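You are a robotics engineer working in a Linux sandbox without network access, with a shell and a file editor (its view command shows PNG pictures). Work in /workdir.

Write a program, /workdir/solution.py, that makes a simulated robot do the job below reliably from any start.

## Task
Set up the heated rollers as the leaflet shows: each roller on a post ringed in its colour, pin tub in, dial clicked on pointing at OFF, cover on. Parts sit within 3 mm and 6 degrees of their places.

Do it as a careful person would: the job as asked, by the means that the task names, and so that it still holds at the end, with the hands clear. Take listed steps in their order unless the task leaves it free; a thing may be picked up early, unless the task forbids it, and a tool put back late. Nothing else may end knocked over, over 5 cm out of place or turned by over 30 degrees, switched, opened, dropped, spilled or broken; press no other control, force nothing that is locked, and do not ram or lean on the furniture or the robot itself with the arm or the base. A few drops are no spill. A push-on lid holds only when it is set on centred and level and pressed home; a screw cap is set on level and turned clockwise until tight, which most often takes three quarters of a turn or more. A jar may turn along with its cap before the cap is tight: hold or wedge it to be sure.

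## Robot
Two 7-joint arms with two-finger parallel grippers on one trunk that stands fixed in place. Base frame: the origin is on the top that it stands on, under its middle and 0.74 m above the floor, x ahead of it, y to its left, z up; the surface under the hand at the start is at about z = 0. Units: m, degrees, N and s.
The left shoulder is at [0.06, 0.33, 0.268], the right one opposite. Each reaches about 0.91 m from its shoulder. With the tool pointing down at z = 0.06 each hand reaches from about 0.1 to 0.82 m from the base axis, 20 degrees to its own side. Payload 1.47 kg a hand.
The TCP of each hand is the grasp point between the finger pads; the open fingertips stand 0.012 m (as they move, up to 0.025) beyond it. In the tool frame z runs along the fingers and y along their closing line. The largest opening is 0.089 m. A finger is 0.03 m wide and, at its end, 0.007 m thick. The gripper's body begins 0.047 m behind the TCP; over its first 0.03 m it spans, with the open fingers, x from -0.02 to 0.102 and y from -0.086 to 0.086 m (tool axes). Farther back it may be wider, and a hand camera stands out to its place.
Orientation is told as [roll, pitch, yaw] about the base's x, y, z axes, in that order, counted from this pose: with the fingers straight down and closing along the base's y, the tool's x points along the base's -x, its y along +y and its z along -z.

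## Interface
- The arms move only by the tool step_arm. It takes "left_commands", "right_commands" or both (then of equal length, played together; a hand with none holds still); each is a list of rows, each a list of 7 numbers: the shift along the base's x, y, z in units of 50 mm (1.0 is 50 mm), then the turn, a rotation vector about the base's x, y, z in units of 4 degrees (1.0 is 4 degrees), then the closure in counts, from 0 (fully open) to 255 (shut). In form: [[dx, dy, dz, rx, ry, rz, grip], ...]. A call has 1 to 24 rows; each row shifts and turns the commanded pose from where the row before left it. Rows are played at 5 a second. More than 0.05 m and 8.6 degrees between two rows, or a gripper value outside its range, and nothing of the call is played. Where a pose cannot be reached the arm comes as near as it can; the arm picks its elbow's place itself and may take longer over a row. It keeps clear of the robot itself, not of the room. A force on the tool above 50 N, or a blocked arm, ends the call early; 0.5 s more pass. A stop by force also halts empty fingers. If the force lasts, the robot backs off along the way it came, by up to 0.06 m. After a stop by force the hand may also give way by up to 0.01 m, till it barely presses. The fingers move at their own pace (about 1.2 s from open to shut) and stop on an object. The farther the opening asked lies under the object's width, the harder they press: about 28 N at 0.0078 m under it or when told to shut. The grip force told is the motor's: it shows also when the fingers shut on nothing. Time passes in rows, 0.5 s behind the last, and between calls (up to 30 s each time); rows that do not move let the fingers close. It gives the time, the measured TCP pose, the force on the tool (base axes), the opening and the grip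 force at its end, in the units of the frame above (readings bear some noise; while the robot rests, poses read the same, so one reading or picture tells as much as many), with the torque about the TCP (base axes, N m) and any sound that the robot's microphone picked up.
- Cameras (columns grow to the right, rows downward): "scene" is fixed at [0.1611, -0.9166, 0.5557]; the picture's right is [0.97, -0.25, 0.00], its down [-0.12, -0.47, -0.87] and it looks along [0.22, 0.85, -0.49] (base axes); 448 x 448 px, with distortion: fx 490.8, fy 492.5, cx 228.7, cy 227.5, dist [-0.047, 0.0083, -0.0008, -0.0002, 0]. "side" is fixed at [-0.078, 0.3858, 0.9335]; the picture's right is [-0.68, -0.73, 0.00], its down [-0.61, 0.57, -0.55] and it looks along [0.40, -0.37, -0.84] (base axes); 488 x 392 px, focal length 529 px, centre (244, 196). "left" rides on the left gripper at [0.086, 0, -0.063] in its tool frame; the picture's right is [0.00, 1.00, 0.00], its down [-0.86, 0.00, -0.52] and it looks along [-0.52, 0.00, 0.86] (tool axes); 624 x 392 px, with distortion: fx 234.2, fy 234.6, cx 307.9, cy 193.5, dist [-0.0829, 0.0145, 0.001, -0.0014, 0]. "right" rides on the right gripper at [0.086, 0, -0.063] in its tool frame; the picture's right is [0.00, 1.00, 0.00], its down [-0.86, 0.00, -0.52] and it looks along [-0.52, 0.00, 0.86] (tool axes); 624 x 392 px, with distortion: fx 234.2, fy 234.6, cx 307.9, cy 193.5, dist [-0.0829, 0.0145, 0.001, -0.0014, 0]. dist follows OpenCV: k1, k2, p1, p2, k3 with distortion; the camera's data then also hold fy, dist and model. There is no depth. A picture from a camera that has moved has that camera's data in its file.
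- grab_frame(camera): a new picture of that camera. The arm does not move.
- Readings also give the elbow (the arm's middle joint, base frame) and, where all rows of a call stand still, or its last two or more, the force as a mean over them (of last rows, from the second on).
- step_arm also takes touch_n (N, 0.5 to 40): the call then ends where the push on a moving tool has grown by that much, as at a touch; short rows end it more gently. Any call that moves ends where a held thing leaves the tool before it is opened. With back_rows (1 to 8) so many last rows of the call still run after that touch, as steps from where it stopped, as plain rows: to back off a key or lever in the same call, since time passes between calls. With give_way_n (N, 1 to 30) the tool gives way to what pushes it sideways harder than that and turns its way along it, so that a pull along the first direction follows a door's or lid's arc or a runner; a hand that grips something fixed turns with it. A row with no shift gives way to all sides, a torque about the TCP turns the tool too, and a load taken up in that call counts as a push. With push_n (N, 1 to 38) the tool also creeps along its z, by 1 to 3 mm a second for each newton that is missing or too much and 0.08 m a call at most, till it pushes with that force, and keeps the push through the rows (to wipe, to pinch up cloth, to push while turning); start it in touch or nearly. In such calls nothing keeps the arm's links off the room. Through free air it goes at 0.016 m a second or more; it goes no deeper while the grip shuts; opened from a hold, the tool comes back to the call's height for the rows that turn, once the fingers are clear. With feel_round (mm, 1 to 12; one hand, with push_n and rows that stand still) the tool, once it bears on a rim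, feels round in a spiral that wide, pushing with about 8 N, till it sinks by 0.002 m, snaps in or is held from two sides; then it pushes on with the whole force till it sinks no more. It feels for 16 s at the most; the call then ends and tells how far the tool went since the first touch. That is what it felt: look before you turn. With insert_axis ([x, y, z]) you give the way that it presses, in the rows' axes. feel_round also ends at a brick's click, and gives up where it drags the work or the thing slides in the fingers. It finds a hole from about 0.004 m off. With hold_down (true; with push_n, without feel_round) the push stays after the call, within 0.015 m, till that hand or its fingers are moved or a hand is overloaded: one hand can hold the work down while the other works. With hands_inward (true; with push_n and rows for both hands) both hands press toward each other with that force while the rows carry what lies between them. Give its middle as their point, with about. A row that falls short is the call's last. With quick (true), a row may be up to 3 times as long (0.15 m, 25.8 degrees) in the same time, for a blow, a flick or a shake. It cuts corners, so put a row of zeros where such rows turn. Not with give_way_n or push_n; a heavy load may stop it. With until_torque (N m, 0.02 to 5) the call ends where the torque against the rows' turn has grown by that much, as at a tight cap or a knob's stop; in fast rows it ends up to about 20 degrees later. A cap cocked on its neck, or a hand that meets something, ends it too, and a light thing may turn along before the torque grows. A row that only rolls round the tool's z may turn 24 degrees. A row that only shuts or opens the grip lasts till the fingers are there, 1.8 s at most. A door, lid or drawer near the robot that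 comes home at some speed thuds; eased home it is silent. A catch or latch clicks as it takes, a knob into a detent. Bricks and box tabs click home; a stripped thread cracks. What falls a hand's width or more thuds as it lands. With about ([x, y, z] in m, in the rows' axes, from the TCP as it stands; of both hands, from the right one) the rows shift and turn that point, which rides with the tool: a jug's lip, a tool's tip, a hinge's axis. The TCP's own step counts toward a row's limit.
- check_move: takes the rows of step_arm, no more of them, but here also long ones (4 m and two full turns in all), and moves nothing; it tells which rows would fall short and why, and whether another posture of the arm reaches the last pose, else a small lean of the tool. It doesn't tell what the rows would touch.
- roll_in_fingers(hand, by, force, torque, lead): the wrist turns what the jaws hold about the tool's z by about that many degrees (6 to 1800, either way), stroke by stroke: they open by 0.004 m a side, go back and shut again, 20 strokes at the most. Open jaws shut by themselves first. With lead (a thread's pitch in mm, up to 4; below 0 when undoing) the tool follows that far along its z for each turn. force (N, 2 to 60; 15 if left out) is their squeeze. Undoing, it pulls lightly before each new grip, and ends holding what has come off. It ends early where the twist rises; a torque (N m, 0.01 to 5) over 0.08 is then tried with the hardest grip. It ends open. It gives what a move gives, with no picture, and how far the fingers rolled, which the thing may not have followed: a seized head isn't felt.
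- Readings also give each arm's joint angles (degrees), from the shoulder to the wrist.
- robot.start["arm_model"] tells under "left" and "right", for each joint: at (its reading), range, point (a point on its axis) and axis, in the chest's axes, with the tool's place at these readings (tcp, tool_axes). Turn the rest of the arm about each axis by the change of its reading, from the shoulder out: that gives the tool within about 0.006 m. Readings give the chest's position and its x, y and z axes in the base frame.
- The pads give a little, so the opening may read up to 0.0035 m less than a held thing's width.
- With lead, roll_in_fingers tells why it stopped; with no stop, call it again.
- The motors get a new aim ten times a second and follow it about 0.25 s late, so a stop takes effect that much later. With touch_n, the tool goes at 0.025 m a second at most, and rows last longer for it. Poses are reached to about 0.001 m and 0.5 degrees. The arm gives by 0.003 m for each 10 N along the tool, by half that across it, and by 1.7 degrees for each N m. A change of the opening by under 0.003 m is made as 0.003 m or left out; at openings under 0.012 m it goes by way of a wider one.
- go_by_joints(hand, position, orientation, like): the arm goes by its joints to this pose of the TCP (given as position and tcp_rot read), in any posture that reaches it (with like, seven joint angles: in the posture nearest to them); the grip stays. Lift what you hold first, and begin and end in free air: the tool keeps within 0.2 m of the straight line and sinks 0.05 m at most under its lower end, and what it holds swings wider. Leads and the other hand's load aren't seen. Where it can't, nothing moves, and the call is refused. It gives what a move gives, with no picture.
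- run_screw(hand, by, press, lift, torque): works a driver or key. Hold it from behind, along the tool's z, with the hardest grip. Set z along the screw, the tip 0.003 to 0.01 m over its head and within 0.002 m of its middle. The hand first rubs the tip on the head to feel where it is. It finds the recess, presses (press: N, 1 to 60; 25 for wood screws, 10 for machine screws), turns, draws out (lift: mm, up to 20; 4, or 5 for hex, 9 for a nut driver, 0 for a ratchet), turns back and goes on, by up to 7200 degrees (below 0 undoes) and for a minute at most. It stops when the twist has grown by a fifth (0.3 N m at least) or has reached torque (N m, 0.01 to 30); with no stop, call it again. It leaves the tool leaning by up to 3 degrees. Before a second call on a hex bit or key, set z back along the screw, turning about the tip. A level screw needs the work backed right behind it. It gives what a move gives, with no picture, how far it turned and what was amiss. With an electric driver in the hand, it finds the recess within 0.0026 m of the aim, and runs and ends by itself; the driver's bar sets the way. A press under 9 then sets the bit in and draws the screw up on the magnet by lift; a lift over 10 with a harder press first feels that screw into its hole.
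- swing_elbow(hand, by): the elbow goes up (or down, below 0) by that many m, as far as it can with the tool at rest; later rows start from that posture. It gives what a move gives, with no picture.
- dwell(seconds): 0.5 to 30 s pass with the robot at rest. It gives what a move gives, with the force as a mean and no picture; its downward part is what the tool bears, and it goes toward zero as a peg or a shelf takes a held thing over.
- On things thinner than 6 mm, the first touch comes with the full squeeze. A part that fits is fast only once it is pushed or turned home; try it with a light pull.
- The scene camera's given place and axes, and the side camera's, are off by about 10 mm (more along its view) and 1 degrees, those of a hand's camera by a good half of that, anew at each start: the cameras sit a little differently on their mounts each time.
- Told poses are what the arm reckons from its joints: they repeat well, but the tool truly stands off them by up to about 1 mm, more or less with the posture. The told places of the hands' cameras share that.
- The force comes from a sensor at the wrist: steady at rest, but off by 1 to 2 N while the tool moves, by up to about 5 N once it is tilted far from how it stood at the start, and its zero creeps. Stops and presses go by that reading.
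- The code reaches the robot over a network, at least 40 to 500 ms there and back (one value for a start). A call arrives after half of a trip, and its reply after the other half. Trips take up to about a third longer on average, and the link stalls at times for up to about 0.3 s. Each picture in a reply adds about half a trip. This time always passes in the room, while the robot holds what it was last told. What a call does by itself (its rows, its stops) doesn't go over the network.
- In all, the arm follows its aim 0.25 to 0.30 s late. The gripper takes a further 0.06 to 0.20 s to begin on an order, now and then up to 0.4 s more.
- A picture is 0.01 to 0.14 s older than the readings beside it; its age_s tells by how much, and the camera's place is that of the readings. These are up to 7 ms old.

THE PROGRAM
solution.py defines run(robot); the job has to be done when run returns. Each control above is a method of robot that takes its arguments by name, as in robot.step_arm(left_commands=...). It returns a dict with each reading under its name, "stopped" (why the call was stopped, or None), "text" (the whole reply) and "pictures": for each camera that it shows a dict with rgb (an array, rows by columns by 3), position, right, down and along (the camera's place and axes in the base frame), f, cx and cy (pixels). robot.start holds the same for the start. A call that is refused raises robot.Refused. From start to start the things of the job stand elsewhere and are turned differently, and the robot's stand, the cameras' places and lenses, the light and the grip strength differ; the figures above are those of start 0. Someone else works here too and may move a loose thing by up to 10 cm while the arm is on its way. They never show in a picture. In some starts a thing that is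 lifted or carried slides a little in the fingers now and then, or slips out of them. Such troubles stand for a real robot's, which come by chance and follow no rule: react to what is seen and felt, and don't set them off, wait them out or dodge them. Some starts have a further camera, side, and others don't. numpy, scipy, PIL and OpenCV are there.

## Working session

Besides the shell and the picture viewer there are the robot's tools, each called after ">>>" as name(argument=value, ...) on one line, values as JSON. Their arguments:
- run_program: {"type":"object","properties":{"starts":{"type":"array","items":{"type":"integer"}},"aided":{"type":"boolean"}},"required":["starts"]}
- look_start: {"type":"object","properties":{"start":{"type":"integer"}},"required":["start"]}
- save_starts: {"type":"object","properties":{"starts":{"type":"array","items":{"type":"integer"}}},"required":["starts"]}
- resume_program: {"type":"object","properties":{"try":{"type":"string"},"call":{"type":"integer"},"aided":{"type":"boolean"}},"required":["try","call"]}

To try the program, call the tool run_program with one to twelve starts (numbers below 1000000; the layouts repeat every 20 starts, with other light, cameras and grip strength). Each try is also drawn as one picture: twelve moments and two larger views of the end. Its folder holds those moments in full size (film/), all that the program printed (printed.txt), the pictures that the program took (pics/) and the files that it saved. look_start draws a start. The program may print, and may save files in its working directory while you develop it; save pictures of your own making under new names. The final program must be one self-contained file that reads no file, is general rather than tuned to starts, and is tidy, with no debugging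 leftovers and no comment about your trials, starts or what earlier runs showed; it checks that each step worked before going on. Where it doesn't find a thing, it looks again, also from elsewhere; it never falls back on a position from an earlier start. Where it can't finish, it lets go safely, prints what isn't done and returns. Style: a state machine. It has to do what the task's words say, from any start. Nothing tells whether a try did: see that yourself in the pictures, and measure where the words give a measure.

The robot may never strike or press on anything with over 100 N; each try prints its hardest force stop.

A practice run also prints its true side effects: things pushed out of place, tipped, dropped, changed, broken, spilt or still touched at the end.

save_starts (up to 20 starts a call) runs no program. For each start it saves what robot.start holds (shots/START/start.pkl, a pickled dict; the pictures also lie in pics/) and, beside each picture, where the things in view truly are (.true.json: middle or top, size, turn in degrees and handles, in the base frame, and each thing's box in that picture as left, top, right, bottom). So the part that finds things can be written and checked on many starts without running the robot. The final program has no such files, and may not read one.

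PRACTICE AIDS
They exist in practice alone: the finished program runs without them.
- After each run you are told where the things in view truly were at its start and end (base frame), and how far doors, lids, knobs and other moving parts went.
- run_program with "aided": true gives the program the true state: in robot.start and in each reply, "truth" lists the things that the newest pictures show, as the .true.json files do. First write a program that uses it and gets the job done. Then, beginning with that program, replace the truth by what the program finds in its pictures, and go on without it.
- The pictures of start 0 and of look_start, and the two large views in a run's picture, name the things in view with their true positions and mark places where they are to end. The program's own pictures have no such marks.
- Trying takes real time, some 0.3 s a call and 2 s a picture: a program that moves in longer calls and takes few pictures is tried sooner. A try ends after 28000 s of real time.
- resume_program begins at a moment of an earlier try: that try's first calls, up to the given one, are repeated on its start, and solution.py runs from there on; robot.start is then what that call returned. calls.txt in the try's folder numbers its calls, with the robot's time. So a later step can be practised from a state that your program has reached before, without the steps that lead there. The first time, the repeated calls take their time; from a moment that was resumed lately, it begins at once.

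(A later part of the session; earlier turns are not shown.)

```bash
cd /workdir; for d in runs/026_*; do echo == $d; grep -h 'END\|TROUBLE\|SLIDE\|SHUN\|REFUSED\|TRUEDIAL\|\] point\|seated? dial' $d/log.txt | cut -c1-150 | head -22; grep -ho 'pin  [0-9.]*/.*' $d/log.txt; done
```

```text
== runs/026_start314
[666] TRUEDIAL [0.175, -0.192, 0.053] tilt 0 yaw -90.0 -95.0
[666] point 1.0 [ 0.412  -0.0442  1.4591] [-0.147   0.6245  4.8102]
[678] TRUEDIAL [0.176, -0.192, 0.053] tilt 0 yaw -95.0 -95.0
[678] point 1.0 [ 0.5794 -0.1208  1.3451] [ 0.0989  0.8541 -0.7089]
[693] seated? dial sup 1.00 [34] True [ 0.0289 -0.282  -0.4898] [-0.0002  0.0007 -0.519 ]
[720] seated? dial sup 1.00 [34 34 34 34 34] True [0.2226 0.077  0.3552] [-0.002   0.0073  0.2166]
[777] seated? dial sup 0.99 [34 34 34 21 34] True [0.1325 0.1091 0.4187] [-0.0012  0.0069  0.3237]
[781] END pink 1.3/0/0 | pink 0.7/0/0 | pink 0.9/0/0 | purp 0.2/0/0 | purp 0.4/0/0 | purp 0.7/0/0 | purp 0.9/0/0 | teal 1.1/0/0 | teal 0.7/0/0 | teal 
pin  1.3/0/0 | dial 1.0/0/0 | cove 2.0/0/0 clicked True troubles 0
== runs/026_start405
[505] TRUEHOLD pink before [-2.9  0.3  1.7] after [-1.9  0.   1.2] tilt true 89 before 90 after 90 SLIDE
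[856] TRUEHOLD dial before [ 0.   0.6 -0.9] after [-0.9 -1.2 -1.1] tilt true 5 before 0 after 0 SLIDE
[860] TRUEHOLD dial before [-0.9 -1.8 -0.2] after [-0.9 -2.1 -0.1] tilt true 5 before 0 after 0 SLIDE
[871] TRUEDIAL [0.399, -0.211, 0.053] tilt 0 yaw -9.0 -7.0
[871] point 1.0 [-0.0945  0.5667  1.3667] [-1.2667  0.4062 -0.9957]
[887] seated? dial sup 1.00 [34] True [ 0.1284  0.2245 -1.3493] [-0.0008  0.0008 -1.6755]
[911] seated? dial sup 0.99 [34 17 34 34 34] True [ 0.2654  0.3049 -0.404 ] [-0.0026 -0.0039 -1.249 ]
[969] seated? dial sup 0.95 [34  0 34 34 34] True [ 0.1455  0.2351 -0.6622] [-0.0041 -0.0034 -1.4606]
[973] END pink 1.4/0/0 | pink 0.9/0/0 | pink 0.5/0/0 | purp 0.8/0/0 | purp 1.6/0/0 | purp 1.1/0/0 | purp 1.3/0/0 | teal 0.9/0/0 | teal 0.7/0/0 | teal 
pin  2.3/0/0 | dial 1.6/0/-2 | cove 2.3/0/0 clicked True troubles 0
== runs/026_start409
[619] TRUEDIAL [0.164, -0.079, 0.051] tilt 0 yaw -167.0 -165.0
[619] point 1.0 [ 0.4524 -1.132   1.1729] [ 1.0522  1.2808 -2.0856]
[628] seated? dial sup 1.00 [34] True [ 0.1297 -1.0125 -0.8168] [ 0.0016 -0.0013 -2.2615]
[650] seated? dial sup 1.00 [ 9 34 34 14  3] True [-0.143  -0.2757 -0.4125] [ 0.0026  0.001  -1.6316]
[673] TRUEHOLD cove before [ 2.  -2.  -0.1] after [ 2.  -1.7 -0.2] tilt true 0 before 0 after 0 SLIDE
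[703] seated? dial sup 0.94 [ 0 34 34 34  0] True [-0.1582 -0.4204  0.0536] [ 0.002   0.0005 -1.5753]
[706] END pink 0.9/0/0 | pink 0.4/0/0 | pink 1.0/0/0 | purp 0.5/0/0 | purp 0.9/0/0 | purp 0.7/0/0 | purp 0.7/0/0 | teal 1.1/0/0 | teal 0.9/0/0 | teal 
pin  0.8/0/0 | dial 1.6/0/-2 | cove 0.7/0/-1 clicked True troubles 0
== runs/026_start411
[648] TROUBLE the dial is no longer where it was
[764] TRUEDIAL [0.403, -0.171, 0.053] tilt 0 yaw -13.0 -14.0
[764] point 1.0 [ 0.3011 -0.8221  2.0656] [-0.5481  1.2508  1.2517]
[778] seated? dial sup 1.00 [34] True [ 0.3317 -0.4534  0.9809] [-0.0013  0.0045  0.1781]
[801] seated? dial sup 1.00 [34 19 15 34 34] True [0.1843 0.1699 0.3205] [-0.0008  0.0062  0.2828]
[858] seated? dial sup 0.96 [34  6  0 34 34] True [ 0.3133  0.0876 -0.0167] [-0.0002  0.0072  1.5031]
[861] END pink 0.8/0/0 | pink 0.9/0/0 | pink 0.9/0/0 | purp 0.6/0/0 | purp 0.1/0/0 | purp 0.7/0/0 | purp 0.2/0/0 | teal 0.9/0/0 | teal 0.7/0/0 | teal 
pin  1.1/0/0 | dial 0.6/0/1 | cove 1.4/0/0 clicked True troubles 1
== runs/026_start412
[534] TRUEHOLD purp before [ 1.6  0.5 -0.7] after [-0.4  1.9  0.6] tilt true 5 before 0 after 4 SLIDE
[578] TRUEHOLD pin  before [-1.2 -0.3  5.7] after [-2.8 -0.5  5.5] tilt true 1 before 0 after 0 SLIDE
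[582] TRUEHOLD pin  before [-3.1 -0.4  5.9] after [-3.2 -0.8  2.7] tilt true 0 before 0 after 3 SLIDE
[652] TRUEDIAL [0.279, -0.246, 0.053] tilt 0 yaw -92.0 -95.0
[652] point 0.9705882352941176 [0.4483 0.2375 1.603 ] [ 0.4297 -0.0216  2.7323]
[664] TRUEDIAL [0.279, -0.247, 0.053] tilt 0 yaw -95.0 -95.0
[664] point 0.9705882352941176 [ 0.7387 -0.064   1.6698] [0.5337 0.157  0.366 ]
[678] seated? dial sup 0.97 [34] True [ 0.8049  0.0995 -0.7293] [0.0012 0.0005 0.1577]
[698] seated? dial sup 0.99 [34 34 34 34 34] True [0.2811 0.1958 0.5237] [-0.0008  0.0077 -0.2603]
[752] seated? dial sup 0.99 [34 34 34 17 34] True [0.2744 0.1837 0.765 ] [-0.0026  0.0073 -0.4794]
[756] END pink 0.4/0/0 | pink 0.6/0/0 | pink 0.9/0/0 | purp 0.2/0/0 | purp 0.9/0/0 | purp 0.9/0/0 | purp 0.7/0/0 | teal 0.7/0/0 | teal 0.7/0/0 | teal 
pin  1.3/0/0 | dial 1.0/0/0 | cove 0.7/0/0 clicked True troubles 0
== runs/026_start415
[632] REFUSED go_by_joints {'hand': 'right', 'position': [0.2398451797627631, -0.07320407611541603, 0.21953181112957731], 'orientation': [0.0, 60.0000
[632] REFUSED go_by_joints {'hand': 'right', 'position': [0.2398451797627631, -0.07320407611541603, 0.21953181112957731], 'orientation': [0.0, 60.0000
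[633] REFUSED go_by_joints {'hand': 'right', 'position': [0.2398451797627631, -0.07320407611541603, 0.21953181112957731], 'orientation': [0.0, 60.0000
[633] REFUSED go_by_joints {'hand': 'right', 'position': [0.2398451797627631, -0.07320407611541603, 0.21953181112957731], 'orientation': [0.0, 60.0000
[635] REFUSED go_by_joints {'hand': 'right', 'position': [0.2398451797627631, -0.07320407611541603, 0.21953181112957731], 'orientation': [0.0, 60.0000
[635] SHUN
[763] TRUEDIAL [0.172, -0.027, 0.053] tilt 0 yaw -176.0 -177.0
[763] point 1.0 [ 0.5079 -0.0603  1.5587] [1.2971 0.6539 0.4509]
[779] seated? dial sup 1.00 [34] True [ 0.4227 -0.4751 -0.9249] [ 0.0021 -0.0007  0.728 ]
[804] seated? dial sup 0.99 [34 34 34 34 34] True [-0.1153 -0.0962 -0.4621] [0.0069 0.0011 0.11  ]
[870] seated? dial sup 0.98 [34 34 34 34 16] True [-0.3055 -0.1902 -0.9055] [0.007  0.0003 1.4009]
[874] END pink 0.7/0/0 | pink 0.8/0/0 | pink 0.9/0/0 | purp 1.4/0/0 | purp 0.3/0/0 | purp 0.4/0/0 | purp 0.6/0/0 | teal 1.0/0/0 | teal 1.0/0/0 | teal 
pin  1.0/0/0 | dial 1.3/0/1 | cove 0.9/0/1 clicked True troubles 0
```

View /workdir/runs/026_start415/film.png

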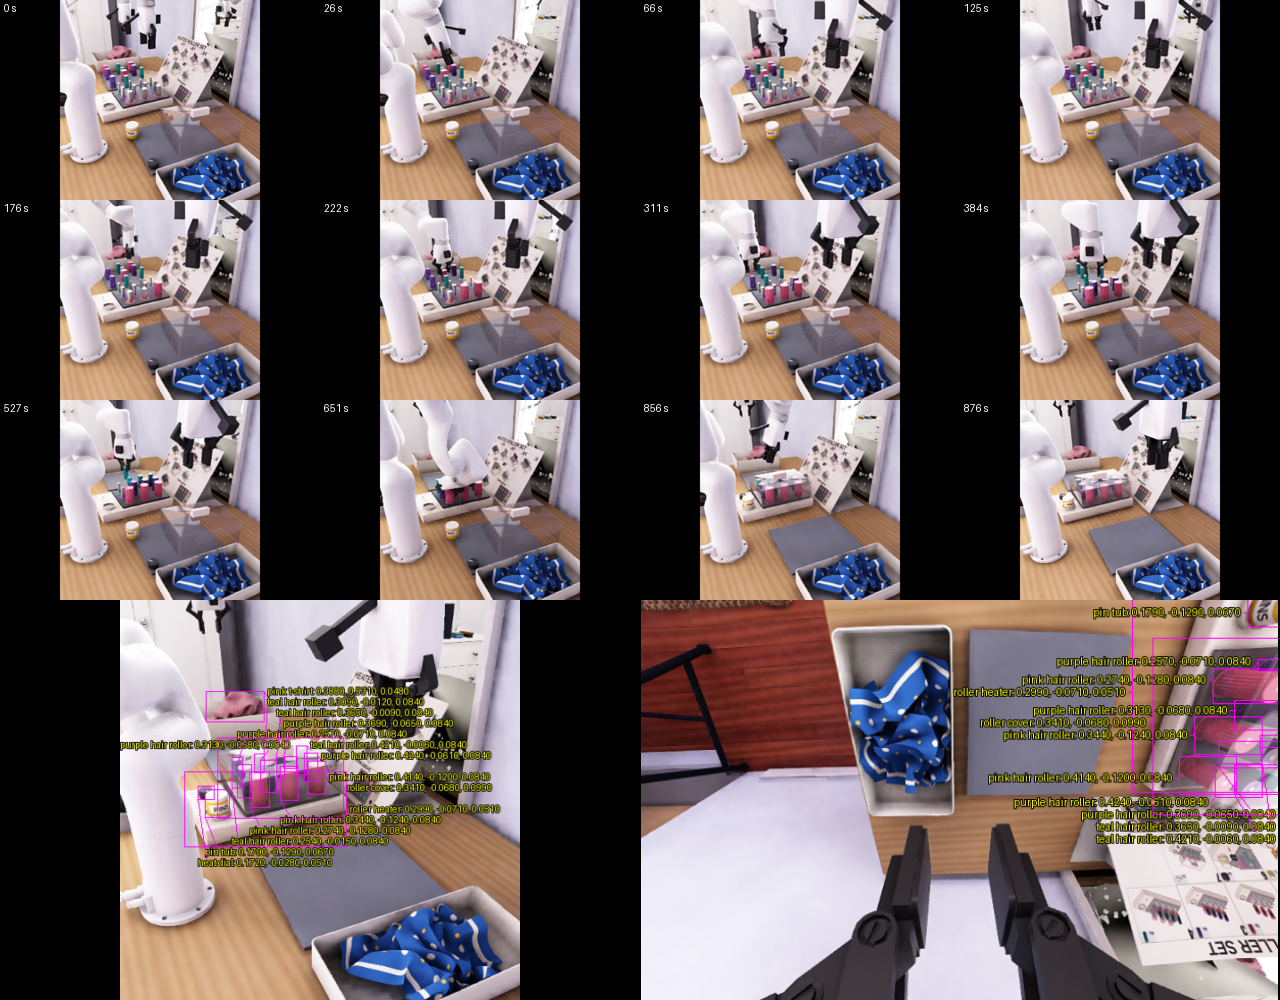

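```bash
cd /workdir; for r in 026_start409 026_start314 026_start412; do echo == $r; awk '/PLAN dial/{f=1} f&&/STATE align/{g=1} g{print} /STATE point_dial/{if(g)exit}' runs/$r/log.txt | grep -v 'LOOK\|go_b\|heater sup' | cut -c1-210; done; echo; for d in runs/02[356]_*; do grep -h "snap" $d/log.txt | sed 's/stopped in row \([0-9]*\) ([a-z ]*): the force on the tool changed/TOUCH \1/; s/\[[^]]*\] \[[^]]*\] F/F/' | cut -c1-150; done
```

```text
== 026_start409
[603] STATE align s093
[604]   step r 2  [0.1617, -0.0793, 0.1584] [0.0, 14.7, 149.3] F [-0.6, -0.6, 0.5] w 0.0337   
[604] hold [14] [15] [-0.9 -0.3 -0.1] [-0.  0.  0.]
[604] TRUEHOLD dial before [ 0.2 -0.3  0.2] after [-0.6 -0.7  0.1] tilt true 1 before 0 after 0 
[607]   step r 5  [0.1613, -0.0765, 0.0908] [-0.1, 15.1, 149.2] F [-0.5, -0.5, 0.4] w 0.0337   
[608] hold [21] [22] [-0.1 -0.1 -0.1] [ 0.  -0.  -0.9]
[608] TRUEHOLD dial before [-0.8 -1.2  0.1] after [-0.9 -1.1  0.1] tilt true 1 before 0 after 0 
[609]   step r 1  [0.1604, -0.077, 0.0872] [0.0, 15.1, 148.0] F [-0.6, -0.5, 0.4] w 0.0337   
[609] STATE insert s094
[611]   step r 10 {'touch_n': 12} [0.1605, -0.0767, 0.0818] [0.0, 15.1, 148.0] F [-0.6, -0.6, 0.3] w 0.0337  stopped in row 8 (right hand): the force on the tool changed by as much as was asked; the commanded p
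[611] height 0.009448122733116598
[614]   step r 3 {'push_n': 10, 'feel_round': 5, 'insert_axis': [0, 0, -1]} [0.1608, -0.0772, 0.0728] [0.0, 15.1, 148.1] F [-0.2, 0.5, 1.3] w 0.0337  stopped in row 3 (right hand): it sank and bears again, or i
[614] height 0.00044812273311660433
[614] STATE point_dial s095
== 026_start314
[645] STATE align s097
[646]   step r 4  [0.1753, -0.1939, 0.1563] [0.2, -0.1, 133.6] F [-0.1, -0.1, -0.3] w 0.0336   
[647] hold [13] [14] [ 1.   0.7 -0. ] [-0. -0. -0.]
[647] TRUEHOLD dial before [-0.2 -0.3  0.2] after [ 0.1 -1.4  0.3] tilt true 1 before 0 after 0 
[649]   step r 5  [0.1754, -0.192, 0.0876] [0.2, -0.1, 133.6] F [0.1, 0.0, 0.5] w 0.0336   
[650] hold [19] [21] [-0.   0.2 -0.1] [-0.1 -0.1 -0.2]
[650] TRUEHOLD dial before [ 0.2 -1.6 -0.4] after [ 0.1 -1.8 -0.3] tilt true 1 before 0 after 0 
[651]   step r 1  [0.1753, -0.1919, 0.0852] [-0.2, 0.2, 133.7] F [-0.1, 0.0, 0.0] w 0.0336   
[651] STATE insert s098
[654]   step r 10 {'touch_n': 12} [0.1757, -0.1925, 0.0798] [-0.2, 0.2, 133.1] F [-0.2, 0.2, -0.1] w 0.0336  stopped in row 8 (right hand): the force on the tool changed by as much as was asked; the commanded p
[654] height 0.009594299773828294
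[661]   step r 3 {'push_n': 10, 'feel_round': 5, 'insert_axis': [0, 0, -1]} [0.1767, -0.1926, 0.071] [0.4, -0.1, 132.8] F [0.0, -1.2, 1.5] w 0.0332  stopped in row 3 (right hand): it sank and bears again, or is
[661] height 0.0007942997738282914
[661] STATE point_dial s099
== 026_start412
[634] STATE align s094
[635]   step r 2  [0.2787, -0.2458, 0.1556] [0.0, 0.0, 25.0] F [-1.3, 0.2, -0.9] w 0.0335   
[636] hold [17] [20] [ 0.2 -0.3 -0. ] [-0.   0.  -1.1]
[636] TRUEHOLD dial before [-0.6 -0.3 -0.2] after [-0.6 -0.6 -0.2] tilt true 0 before 0 after 0 
[638]   step r 5  [0.2779, -0.2464, 0.0877] [0.1, -0.2, 23.5] F [-1.1, 0.2, -0.3] w 0.0335   
[638] hold [19] [21] [ 0.1  0.1 -0.1] [-0.   0.1  0.5]
[638] TRUEHOLD dial before [-1.2 -1.5 -0.4] after [-1.3 -1.4 -0.3] tilt true 0 before 0 after 0 
[640]   step r 1  [0.2788, -0.2466, 0.0848] [0.2, 0.1, 24.4] F [-1.5, 0.3, -0.3] w 0.0335   
[640] STATE insert s095
[642]   step r 10 {'touch_n': 12} [0.2795, -0.2461, 0.0785] [-0.2, 0.4, 24.4] F [-0.9, 0.7, -0.2] w 0.0335  stopped in row 10 (right hand): the force on the tool changed by as much as was asked; the commanded p
[642] height 0.008746327592005929
[648]   step r 3 {'push_n': 10, 'feel_round': 5, 'insert_axis': [0, 0, -1]} [0.279, -0.2456, 0.0724] [-0.9, 0.3, 24.1] F [-0.9, -0.6, 0.4] w 0.0335  stopped in row 3 (right hand): it sank and bears again, or is
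[648] height 0.0026463275920059343
[648] STATE point_dial s096

[676]   step r 24 {'touch_n': 28} F [-0.8, 0.1, 2.0] w 0.0  TOUCH 17 by as much as was asked; the commanded pose now lies on the row's line, as far al
[892]   step r 24 {'touch_n': 28} F [-1.3, 1.0, 1.5] w 0.0  TOUCH 16 by as much as was asked; the commanded pose now lies on the row's line, as far al
[672]   step r 24 {'touch_n': 28} F [-0.1, -0.5, 2.4] w 0.0  TOUCH 16 by as much as was asked; the commanded pose now lies on the row's line, as far a
[613]   step r 24 {'touch_n': 28} F [-1.2, 0.8, 1.4] w 0.0  TOUCH 14 by as much as was asked; the commanded pose now lies on the row's line, as far al
[666]   step r 24 {'touch_n': 28} F [0.0, 0.5, 1.4] w 0.0  TOUCH 14 by as much as was asked; the commanded pose now lies on the row's line, as far alo
[819]   step r 24 {'touch_n': 28} F [-0.3, -0.4, 0.8] w 0.0  TOUCH 19 by as much as was asked; the commanded pose now lies on the row's line, as far a
[704]   step r 24 {'touch_n': 28} F [0.4, -0.7, 2.3] w 0.0  TOUCH 15 by as much as was asked; the commanded pose now lies on the row's line, as far al
[607]   step r 24 {'touch_n': 28} F [-1.1, -0.7, 1.8] w 0.0  TOUCH 16 by as much as was asked; the commanded pose now lies on the row's line, as far a
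[817]   step r 24 {'touch_n': 28} F [-0.4, -0.5, 1.8] w 0.0  TOUCH 18 by as much as was asked; the commanded pose now lies on the row's line, as far a
[873]   step r 24 {'touch_n': 28} F [-1.2, 0.0, 2.8] w 0.0  TOUCH 16 by as much as was asked; the commanded pose now lies on the row's line, as far al
[704]   step r 24 {'touch_n': 28} F [-0.5, 0.3, 1.9] w 0.0  TOUCH 19 by as much as was asked; the commanded pose now lies on the row's line, as far al
[995]   step r 24 {'touch_n': 28} F [-0.2, -0.9, 1.6] w 0.0  TOUCH 13 by as much as was asked; the commanded pose now lies on the row's line, as far a
[894]   step r 24 {'touch_n': 28} F [1.0, -1.2, 2.3] w 0.0  TOUCH 15 by as much as was asked; the commanded pose now lies on the row's line, as far al
[855]   step r 24 {'touch_n': 28} F [-0.6, 0.2, 0.8] w 0.0  TOUCH 17 by as much as was asked; the commanded pose now lies on the row's line, as far al
[796]   step r 24 {'touch_n': 28} F [0.0, 0.2, 1.9] w 0.0  TOUCH 17 by as much as was asked; the commanded pose now lies on the row's line, as far alo
[624]   step r 24 {'touch_n': 28} F [-1.0, -1.3, 1.9] w 0.0  TOUCH 15 by as much as was asked; the commanded pose now lies on the row's line, as far a
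[775]   step r 24 {'touch_n': 28} F [-0.8, -0.6, 4.2] w 0.0  TOUCH 17 by as much as was asked; the commanded pose now lies on the row's line, as far a
[686]   step r 24 {'touch_n': 28} F [-0.7, 0.2, 1.8] w 0.0  TOUCH 15 by as much as was asked; the commanded pose now lies on the row's line, as far al
[880]   step r 24 {'touch_n': 28} F [-1.2, -0.7, 2.4] w 0.0  TOUCH 16 by as much as was asked; the commanded pose now lies on the row's line, as far a
[614]   step r 3 {'push_n': 10, 'feel_round': 5, 'insert_axis': [0, 0, -1]} F [-0.2, 0.5, 1.3] w 0.0337  stopped in row 3 (right hand): it sank and be
[772]   step r 24 {'touch_n': 28} F [-1.1, -0.4, 2.3] w 0.0  TOUCH 17 by as much as was asked; the commanded pose now lies on the row's line, as far a
[672]   step r 24 {'touch_n': 28} F [-1.6, 0.2, 1.5] w 0.0  TOUCH 14 by as much as was asked; the commanded pose now lies on the row's line, as far al
[772]   step r 24 {'touch_n': 28} F [-0.6, -1.8, 3.1] w 0.0  TOUCH 16 by as much as was asked; the commanded pose now lies on the row's line, as far a
```

```bash
cd /workdir/dev; cat build.py src/00_head.py src/10_geometry.py src/20_gripper.py; sed -n '47,$p' src/40_heater.py; cat src/45_room.py
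```

```text
import sys,glob
out=''.join(open(f).read() for f in sorted(glob.glob('/workdir/dev/src/*.py'))).rstrip()+'\n'
for extra in sys.argv[1:]: out+='\n\n'+open('/workdir/dev/'+extra).read()
open('/workdir/solution.py','w').write(out); compile(out,'solution.py','exec'); print(len(out.splitlines()),'lines')
import warnings
from contextlib import suppress
from functools import lru_cache, partial
from itertools import chain, islice

import cv2
import numpy as np
from scipy.ndimage import binary_dilation
from scipy.spatial.transform import Rotation

# ---------------------------------------------------------------- geometry

X_AXIS, Y_AXIS, UP = np.eye(3)


def unit(v):
    v = np.asarray(v, float)
    return v / np.maximum(np.linalg.norm(v, axis=-1, keepdims=True), 1e-12)


def turn(rotvec):
    return Rotation.from_rotvec(rotvec).as_matrix()


def turn_between(a, b):
    """The shortest rotation that takes the unit vector a to b."""
    axis = np.cross(a, b)
    angle = np.arctan2(np.linalg.norm(axis), a @ b)
    if np.linalg.norm(axis) < 1e-9:
        axis = np.cross(a, np.eye(3)[np.argmin(np.abs(a))])
    return turn(unit(axis) * angle)


def degrees_between(a, b):
    return float(np.degrees(np.arccos(np.clip(unit(a) @ unit(b), -1, 1))))


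def circle(count):
    angle = (np.arange(count) + 0.5) * 2 * np.pi / count
    return np.c_[np.cos(angle), np.sin(angle), np.zeros(count)]


def grid(*axes):
    return np.stack(np.meshgrid(*axes, indexing="ij"), -1).reshape(-1, len(axes))


class Pose:
    """A place p and axes R (as columns)."""

    def __init__(self, p=(0, 0, 0), R=np.eye(3)):
        self.p = np.array(p, float)
        self.R = np.array(R, float)

    @staticmethod
    def flat(x, y, yaw, z=0.0):
        return Pose((x, y, z), turn(UP * yaw))

    def __matmul__(self, other):
        return Pose(self.at(other.p), self.R @ other.R)

    def at(self, points):
        return np.asarray(points) @ self.R.T + self.p

    def local(self, points):
        return (np.asarray(points) - self.p) @ self.R

    def inverse(self):
        return Pose(-self.p @ self.R, self.R.T)

    def shifted(self, by):
        return Pose(self.p + by, self.R)

    def nudged(self, step):
        """Shifted by step[:3] and turned about its own place by step[3:]."""
        return Pose(self.p + step[:3], turn(step[3:6]) @ self.R)

    def step_to(self, other):
        return np.r_[other.p - self.p, Rotation.from_matrix(other.R @ self.R.T).as_rotvec()]

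    @property
    def axis(self):
        return self.R[:, 2]

    @property
    def tilt(self):
        return degrees_between(self.axis, UP)


def outside_distance(excess):
    """Signed distance of a box-like solid from the excess over each of its half sizes."""
    return np.linalg.norm(np.maximum(excess, 0), axis=-1) + np.minimum(excess.max(-1), 0)


class Box:
    def __init__(self, frame, low, high):
        self.half = (np.array(high) - low) / 2
        self.pose = frame @ Pose((np.array(high) + low) / 2)
        self.radius = np.linalg.norm(self.half)

    def distance(self, points):
        return outside_distance(np.abs(self.pose.local(points)) - self.half)

    def corners(self):
        return self.pose.at(grid(*[(-h, h) for h in self.half]))

    def skin(self, spacing):
        counts = np.ceil(2 * self.half / spacing).astype(int) + 1
        points = grid(*[np.linspace(-h, h, n) for h, n in zip(self.half, counts)])
        return self.pose.at(points[(np.abs(points) > self.half - 1e-9).any(1)])


class Cylinder:
    """Stands along its frame's z axis, from low to high."""

    def __init__(self, frame, radius, low, high):
        self.half = np.array([radius, (high - low) / 2])
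        self.pose = frame @ Pose(UP * (high + low) / 2)
        self.radius = np.linalg.norm(self.half)

    def distance(self, points):
        q = self.pose.local(points)
        return outside_distance(np.stack([np.hypot(q[..., 0], q[..., 1]), np.abs(q[..., 2])], -1) - self.half)

    def corners(self):
        rim = circle(20) * self.half[0]
        return self.pose.at(np.r_[rim - UP * self.half[1], rim + UP * self.half[1]])

    def skin(self, spacing):
        rim = circle(int(2 * np.pi * self.half[0] / spacing) + 4) * self.half[0]
        levels = np.linspace(-self.half[1], self.half[1], int(2 * self.half[1] / spacing) + 2)
        return self.pose.at(np.concatenate([rim + UP * z for z in levels] + [np.outer(levels[[0, -1]], UP)]))


def rod(start, end, radius):
    length = np.linalg.norm(end - start)
    return Cylinder(Pose(start, turn_between(UP, (end - start) / length)), radius, 0, length)


def distances(solids, points, far=0.05):
    """Each point's distance from the nearest solid; anything over far reads as far."""
    flat = points.reshape(-1, 3)
    nearest = np.full(len(flat), far, float)
    if len(flat):
        low, high = flat.min(0), flat.max(0)
        squares = (flat ** 2).sum(1)
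        for solid in solids:
            centre, reach = solid.pose.p, solid.radius + far
            if np.linalg.norm(centre - np.clip(centre, low, high)) < reach:
                near = np.flatnonzero(squares - 2 * flat @ centre < reach ** 2 - centre @ centre)
                nearest[near] = np.minimum(nearest[near], solid.distance(flat[near]))
    return nearest.reshape(points.shape[:-1])


def swept_gap(solids, points, way, too_near):
    """The points' least distance from the solids as they go from each of the way's shifts to the next."""
    least = np.inf
    for start, end in zip(way, way[1:]):
        gone, length = 0, np.linalg.norm(end - start)
        while gone <= length and least > too_near:
            gap = distances(solids, points + start + (end - start) * gone / max(length, 1e-6), 0.025).min()
            least, gone = min(least, gap), gone + max(gap, 0.006)
    return least


def solve_robust(misfit, start, prior, scale, rounds=4):
    """Gauss-Newton that ignores misfits far over scale; prior(x) gives misfits in standard deviations."""
    x = np.array(start, float)
    for _ in range(rounds):
        r, s = misfit(x), prior(x)
        steps = np.eye(len(x)) * 1e-5
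        J = np.stack([misfit(x + d) - r for d in steps], 1) / 1e-5
        S = np.stack([prior(x + d) - s for d in steps], 1) / 1e-5
        w = 1 / (1 + (r / scale) ** 2) ** 2
        x -= np.linalg.solve(J.T @ (J * w[:, None]) + S.T @ S, J.T @ (w * r) + S.T @ s)
    return x


# ---------------------------------------------------------------- the gripper's shape

FULL_OPENING = 0.089
TOOL_DOWN = np.diag([-1.0, 1.0, -1.0])
KNUCKLE_LENGTH = 0.055


def knuckle_angle(opening):
    return np.arcsin((opening / 2 - 0.009) / KNUCKLE_LENGTH)


def tip_reach(opening):
    """How far the fingertips stand beyond the TCP."""
    return KNUCKLE_LENGTH * np.cos(knuckle_angle(opening)) - 0.030


def link_bar(start, end, half_width, half_thickness):
    start, end = np.r_[0, start], np.r_[0, end]
    frame = Pose(start, turn_between(UP, unit(end - start)))
    low = np.array([-half_width, -half_thickness, -0.003])
    return Box(frame, low, -low + UP * np.linalg.norm(end - start))


def finger_solids(opening):
    """Both fingers with their links, in the tool frame."""
    y, tip = opening / 2, tip_reach(opening)
    swing = knuckle_angle(opening) + np.radians(40)
    hub = np.array([0.035, -0.091])
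    bulge = hub + 0.047 * np.array([np.sin(swing), np.cos(swing)])
    inner, outer = np.array([y + 0.011, tip - 0.046]), np.array([y + 0.026, tip - 0.061])
    one = [Box(Pose(), (-0.016, y, tip - 0.040), (0.016, y + 0.007, tip)),
           Box(Pose(), (-0.008, y + 0.007, tip - 0.045), (0.008, y + 0.0135, tip - 0.009)),
           link_bar(inner, (0.020, -0.076), 0.015, 0.008),
           link_bar(inner, outer, 0.007, 0.008),
           link_bar(outer, bulge, 0.006, 0.006),
           link_bar(bulge, hub, 0.006, 0.006)]
    other_side = Pose(R=turn(UP * np.pi))
    return one + [Box(other_side @ box.pose, -box.half, box.half) for box in one]


PALM_SOLIDS = [Box(Pose(), (-0.020, -0.038, -0.062), (0.020, 0.038, -0.047)),
               Box(Pose(), (-0.022, -0.052, -0.085), (0.022, 0.052, -0.062)),
               Box(Pose(), (-0.032, -0.052, -0.110), (0.032, 0.052, -0.085))]
WRIST_SOLIDS = [Cylinder(Pose(), 0.043, -0.180, -0.110),
                Box(Pose(), (-0.062, -0.016, -0.135), (-0.030, 0.016, -0.085)),
                Box(Pose(), (0.070, -0.014, -0.082), (0.104, 0.014, -0.047)),
                rod(np.array([0.086, 0, -0.068]), np.array([0.030, 0, -0.135]), 0.007)]


@lru_cache(maxsize=None)
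def gripper_skin(opening_mm):
    """Points on the hand, in the tool frame."""
    fingers = finger_solids(opening_mm / 1000)
    tips = [box.skin(0.0055) for box in fingers[0:2] + fingers[6:8]]
    rest = [solid.skin(0.016) for solid in fingers[2:6] + fingers[8:] + PALM_SOLIDS + WRIST_SOLIDS]
    points = np.concatenate(tips + rest)
    return points[distances(PALM_SOLIDS + WRIST_SOLIDS, points) > -0.002]


class Chart:
    """A grid over the table on which views are laid out at some height."""

    def __init__(self, cell, low=TABLE_LOW, high=TABLE_HIGH):
        self.cell, self.low = cell, np.array(low, float)
        axes = [np.arange(a, b, cell) for a, b in zip(low, high)]
        self.shape = tuple(len(axis) for axis in axes)
        self.xy = grid(*axes)

    def lay(self, views, z, channel, best=False):
        """A channel's mean over the views that show each cell at height z, or its highest value."""
        points = np.c_[self.xy, np.full(len(self.xy), z)]
        seen = np.array([view.sees(points) for view in views])
        values = np.array([view.read(channel, points) for view in views]) * seen
        chart = values.max(0) if best else values.sum(0) / np.maximum(seen.sum(0), 1)
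        return chart.reshape(self.shape).astype(np.float32)

    def well_seen(self, views, z):
        points = np.c_[self.xy, np.full(len(self.xy), z)]
        seen = np.uint8(np.sum([view.sees(points) for view in views], 0) >= 2).reshape(self.shape)
        width = int(0.1 / self.cell)
        return cv2.erode(seen, np.ones((width, width), np.uint8), borderValue=0)

    def outside(self, solids, z, margin=0.004):
        points = np.c_[self.xy, np.full(len(self.xy), z)]
        return (distances(solids, points) > margin).reshape(self.shape).astype(np.float32)

    def read(self, chart, points):
        return sample(chart, ((points[..., :2] - self.low) / self.cell)[..., ::-1])

    def matches(self, terms, yaws, allowed=1):
        """Yields scores and flat poses for a pattern, the best first.
        terms are (chart, points in the thing's frame, weight)."""
        best, best_yaw = np.full((2, len(self.xy)), -np.inf)
        for yaw in yaws:
            score = np.zeros(len(self.xy))
            for chart, points, weight in terms:
                cells = np.round(points @ turn(UP * yaw).T / self.cell).astype(int)[:, :2]
                half = np.abs(cells).max()
                kernel = np.zeros((2 * half + 1, 2 * half + 1), np.float32)
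                np.add.at(kernel, tuple((cells + half).T), weight / len(cells))
                score += cv2.filter2D(chart, -1, kernel, borderType=cv2.BORDER_CONSTANT).ravel()
            best_yaw[score > best] = yaw
            best = np.maximum(best, score)
        best *= np.ravel(allowed)
        while True:
            i = best.argmax()
            yield float(best[i]), Pose.flat(*self.xy[i], best_yaw[i])
            best[np.linalg.norm(self.xy - self.xy[i], axis=1) < 0.025] = 0

    def match(self, terms, yaws):
        return next(self.matches(terms, yaws))


def spot_heater(views):
    """The heater's rough pose from the pattern of its rings, or None."""
    chart = Chart(0.004)
    terms = []
    for colour, radius in RING_RADIUS.items():
        seen = chart.lay(views, PLATE_TOP, colour)
        rings = [place + circle(8) * radius * 0.7 for other, place in POSTS if other == colour]
        terms.append((cv2.GaussianBlur(seen, (0, 0), 0.8), np.concatenate(rings), 1 / 3))
    score, pose = chart.match(terms, np.radians(np.arange(0, 360, 3)))
    return pose if score > 0.3 else None


def fit_heater(pose, views, spread, solids=(), reaches=(6, 4, 2.5, 2)):
    return Fit(pose, heater_outlines, views, spread, post_solids(pose, POST_TOP - 0.006) + list(solids), reaches)


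def calibrate(camera, views, pose):
    """Find how the camera sits on its mount from its views of the heater. Gives the heater's fit."""
    spread = np.r_[0.03, 0.03, 0.0003, 0.001, 0.001, 0.2, [0.006] * 3, [0.012] * 3] / 6
    state = np.r_[np.zeros(6), camera.correction]
    posts = post_solids(pose, POST_TOP - 0.006)
    for reach in (14, 10, 7, 4, 2.5, 2):
        now = pose.nudged(state[:6])
        camera.correction = state[6:]
        edges = [Edges(view, now, heater_outlines(now.local(view.eye().p)), reach, posts) for view in views]
        state = solve_robust(
            lambda x: np.concatenate([e.misfit(pose.nudged(x[:6]), e.view.eye(x[6:])) for e in edges]),
            state, lambda x: x / spread, 0.6 * reach)
        posts = post_solids(pose.nudged(state[:6]), POST_TOP - 0.006)
    camera.correction, camera.calibrated = state[6:], True
    return fit_heater(pose.nudged(state[:6]), views, [1e-4] * 6, reaches=(2,))


# ---------------------------------------------------------------- what else stands on the table

TABLE = Box(Pose(), (-0.5, -1.2, -0.2), (1, 1.2, 0))
BACK_WALL = Box(Pose(), (0.69, -1.2, 0), (1, 1.2, 1.2))
ANY_PART = Box(Pose(), (0, -1, 0), (0.7, 1, 0.125))
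ANY_CLUTTER = [Box(Pose(), (0, -1, 0), (0.7, 1, 0.16)), Box(Pose(), (0.57, -0.45, 0), (0.7, 0.45, 0.27))]

# Half sizes and heights: of the bins with the colour and height of the cloth in them, and of the boards.
BINS = [((0.145, 0.115), 0.090, "pink", 0.16), ((0.150, 0.080), 0.050, "blue", 0.09)]
BOARDS = [(0.140, 0.125), (0.115, 0.125)]

# The leaflet's frame lies under the middle of its lower edge; the sheet leans back along x.
SHEET_HALF, SHEET_SLOPE = np.array([0.1485, 0.210]), np.radians(62)
SHEET = Pose(R=turn(-Y_AXIS * SHEET_SLOPE)) @ Pose((SHEET_HALF[0], 0, 0.002))
FLAT_SPREAD = np.array([0.01, 0.01, 1e-4, 1e-4, 1e-4, 0.05])


def border(half, out):
    """Points all round a rectangle, that far outside it."""
    return np.concatenate([edge.points for edge in rectangle_outlines(Pose(), np.add(half, out), None)])


def find_leaflet(views, chart, wood):
    foot = line_outline(-Y_AXIS * SHEET_HALF[1], Y_AXIS * SHEET_HALF[1], -X_AXIS, None, 40).points
    ends = grid((0.01, 0.02, 0.03, 0.04), (-1, 1), (0,))
    behind = np.r_[foot + 0.008 * X_AXIS, foot + 0.04 * X_AXIS, ends * (1, SHEET_HALF[1] - 0.008, 0)]
    paper = chart.lay(views, 0.03, "pale") * chart.outside([BACK_WALL], 0.03)
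    terms = [(wood, foot - 0.008 * X_AXIS, 0.3), (wood, ends * (1, SHEET_HALF[1] + 0.008, 0), 0.2),
             (wood, behind, -0.5), (paper, np.r_[foot + 0.03 * X_AXIS, foot + 0.07 * X_AXIS], 0.5)]
    score, pose = chart.match(terms, np.radians(np.arange(-24, 25, 1.5)))
    if score < 0.6:
        return ANY_CLUTTER[1:]
    pose = Fit(pose, lambda eye: rectangle_outlines(SHEET, SHEET_HALF, "white"), views, FLAT_SPREAD).pose
    return [Box(pose @ SHEET, np.r_[-SHEET_HALF, -0.02], np.r_[SHEET_HALF, 0]),
            Box(pose, (0.07, -SHEET_HALF[1], 0), (0.2, SHEET_HALF[1], 0.12))]


def find_bin(views, chart, wood, half, top, cloth, cloth_top):
    white = chart.lay(views, top, "white")
    inside = np.r_[border(half, -0.04), border(half, -0.06)]
    terms = [(white, border(half, -0.002), 1), (white, border(half, 0.008), -1), (wood, border(half, -0.008), -0.3),
             (wood, border(half, 0.008), 0.3), (chart.lay(views, top, cloth), inside, 0.4)]
    score, pose = chart.match(terms, np.radians(np.arange(-12, 13, 3)))
    if score < 0.3:
        return []
    pose = Fit(pose, lambda eye: rectangle_outlines(Pose(UP * top), half, "white"), views, FLAT_SPREAD).pose
    half = np.add(half, 0.002)
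    return [Box(pose, np.r_[-half, 0], np.r_[half, top]), Box(pose, np.r_[0.03 - half, 0], np.r_[half - 0.03, cloth_top])]


def find_board(views, chart, wood, half, taken):
    grey = chart.lay(views, BOARD_TOP, "grey", best=True) * chart.outside(taken, 0.004) * (1 - wood)
    terms = [(grey, np.r_[border(half, -0.005), border(half, -0.03)], 0.7), (wood, border(half, 0.006), 0.3)]
    score, pose = chart.match(terms, np.radians(np.arange(-12, 13, 3)))
    return [Box(pose, np.r_[np.negative(half), 0], np.r_[half, BOARD_TOP])] if score > 0.7 else []


def find_furnishings(views, heater):
    """The solids of the leaflet and the bins, those of the boards, and places where the table is bare."""
    chart = Chart(0.004)
    wood = chart.lay(views, 0, "wood", best=True)
    tall = find_leaflet(views, chart, wood)
    for sizes in BINS:
        tall += find_bin(views, chart, wood, *sizes)
    boards = []
    for half in BOARDS:
        boards += find_board(views, chart, wood, half, tall + boards + heater_solids(heater))
    places = grid(np.arange(0.12, 0.63, 0.03), np.arange(-0.57, 0.58, 0.03), [0.0])
    bare = chart.read(cv2.erode(cv2.medianBlur(wood, 5), np.ones((23, 23))), places) > 0.5
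    on_board = distances(boards, places[:, None] + circle(8) * 0.045 + UP * 0.004).max(1) < 0
    return tall, boards, np.r_[places[bare], places[on_board] + UP * BOARD_TOP]
```

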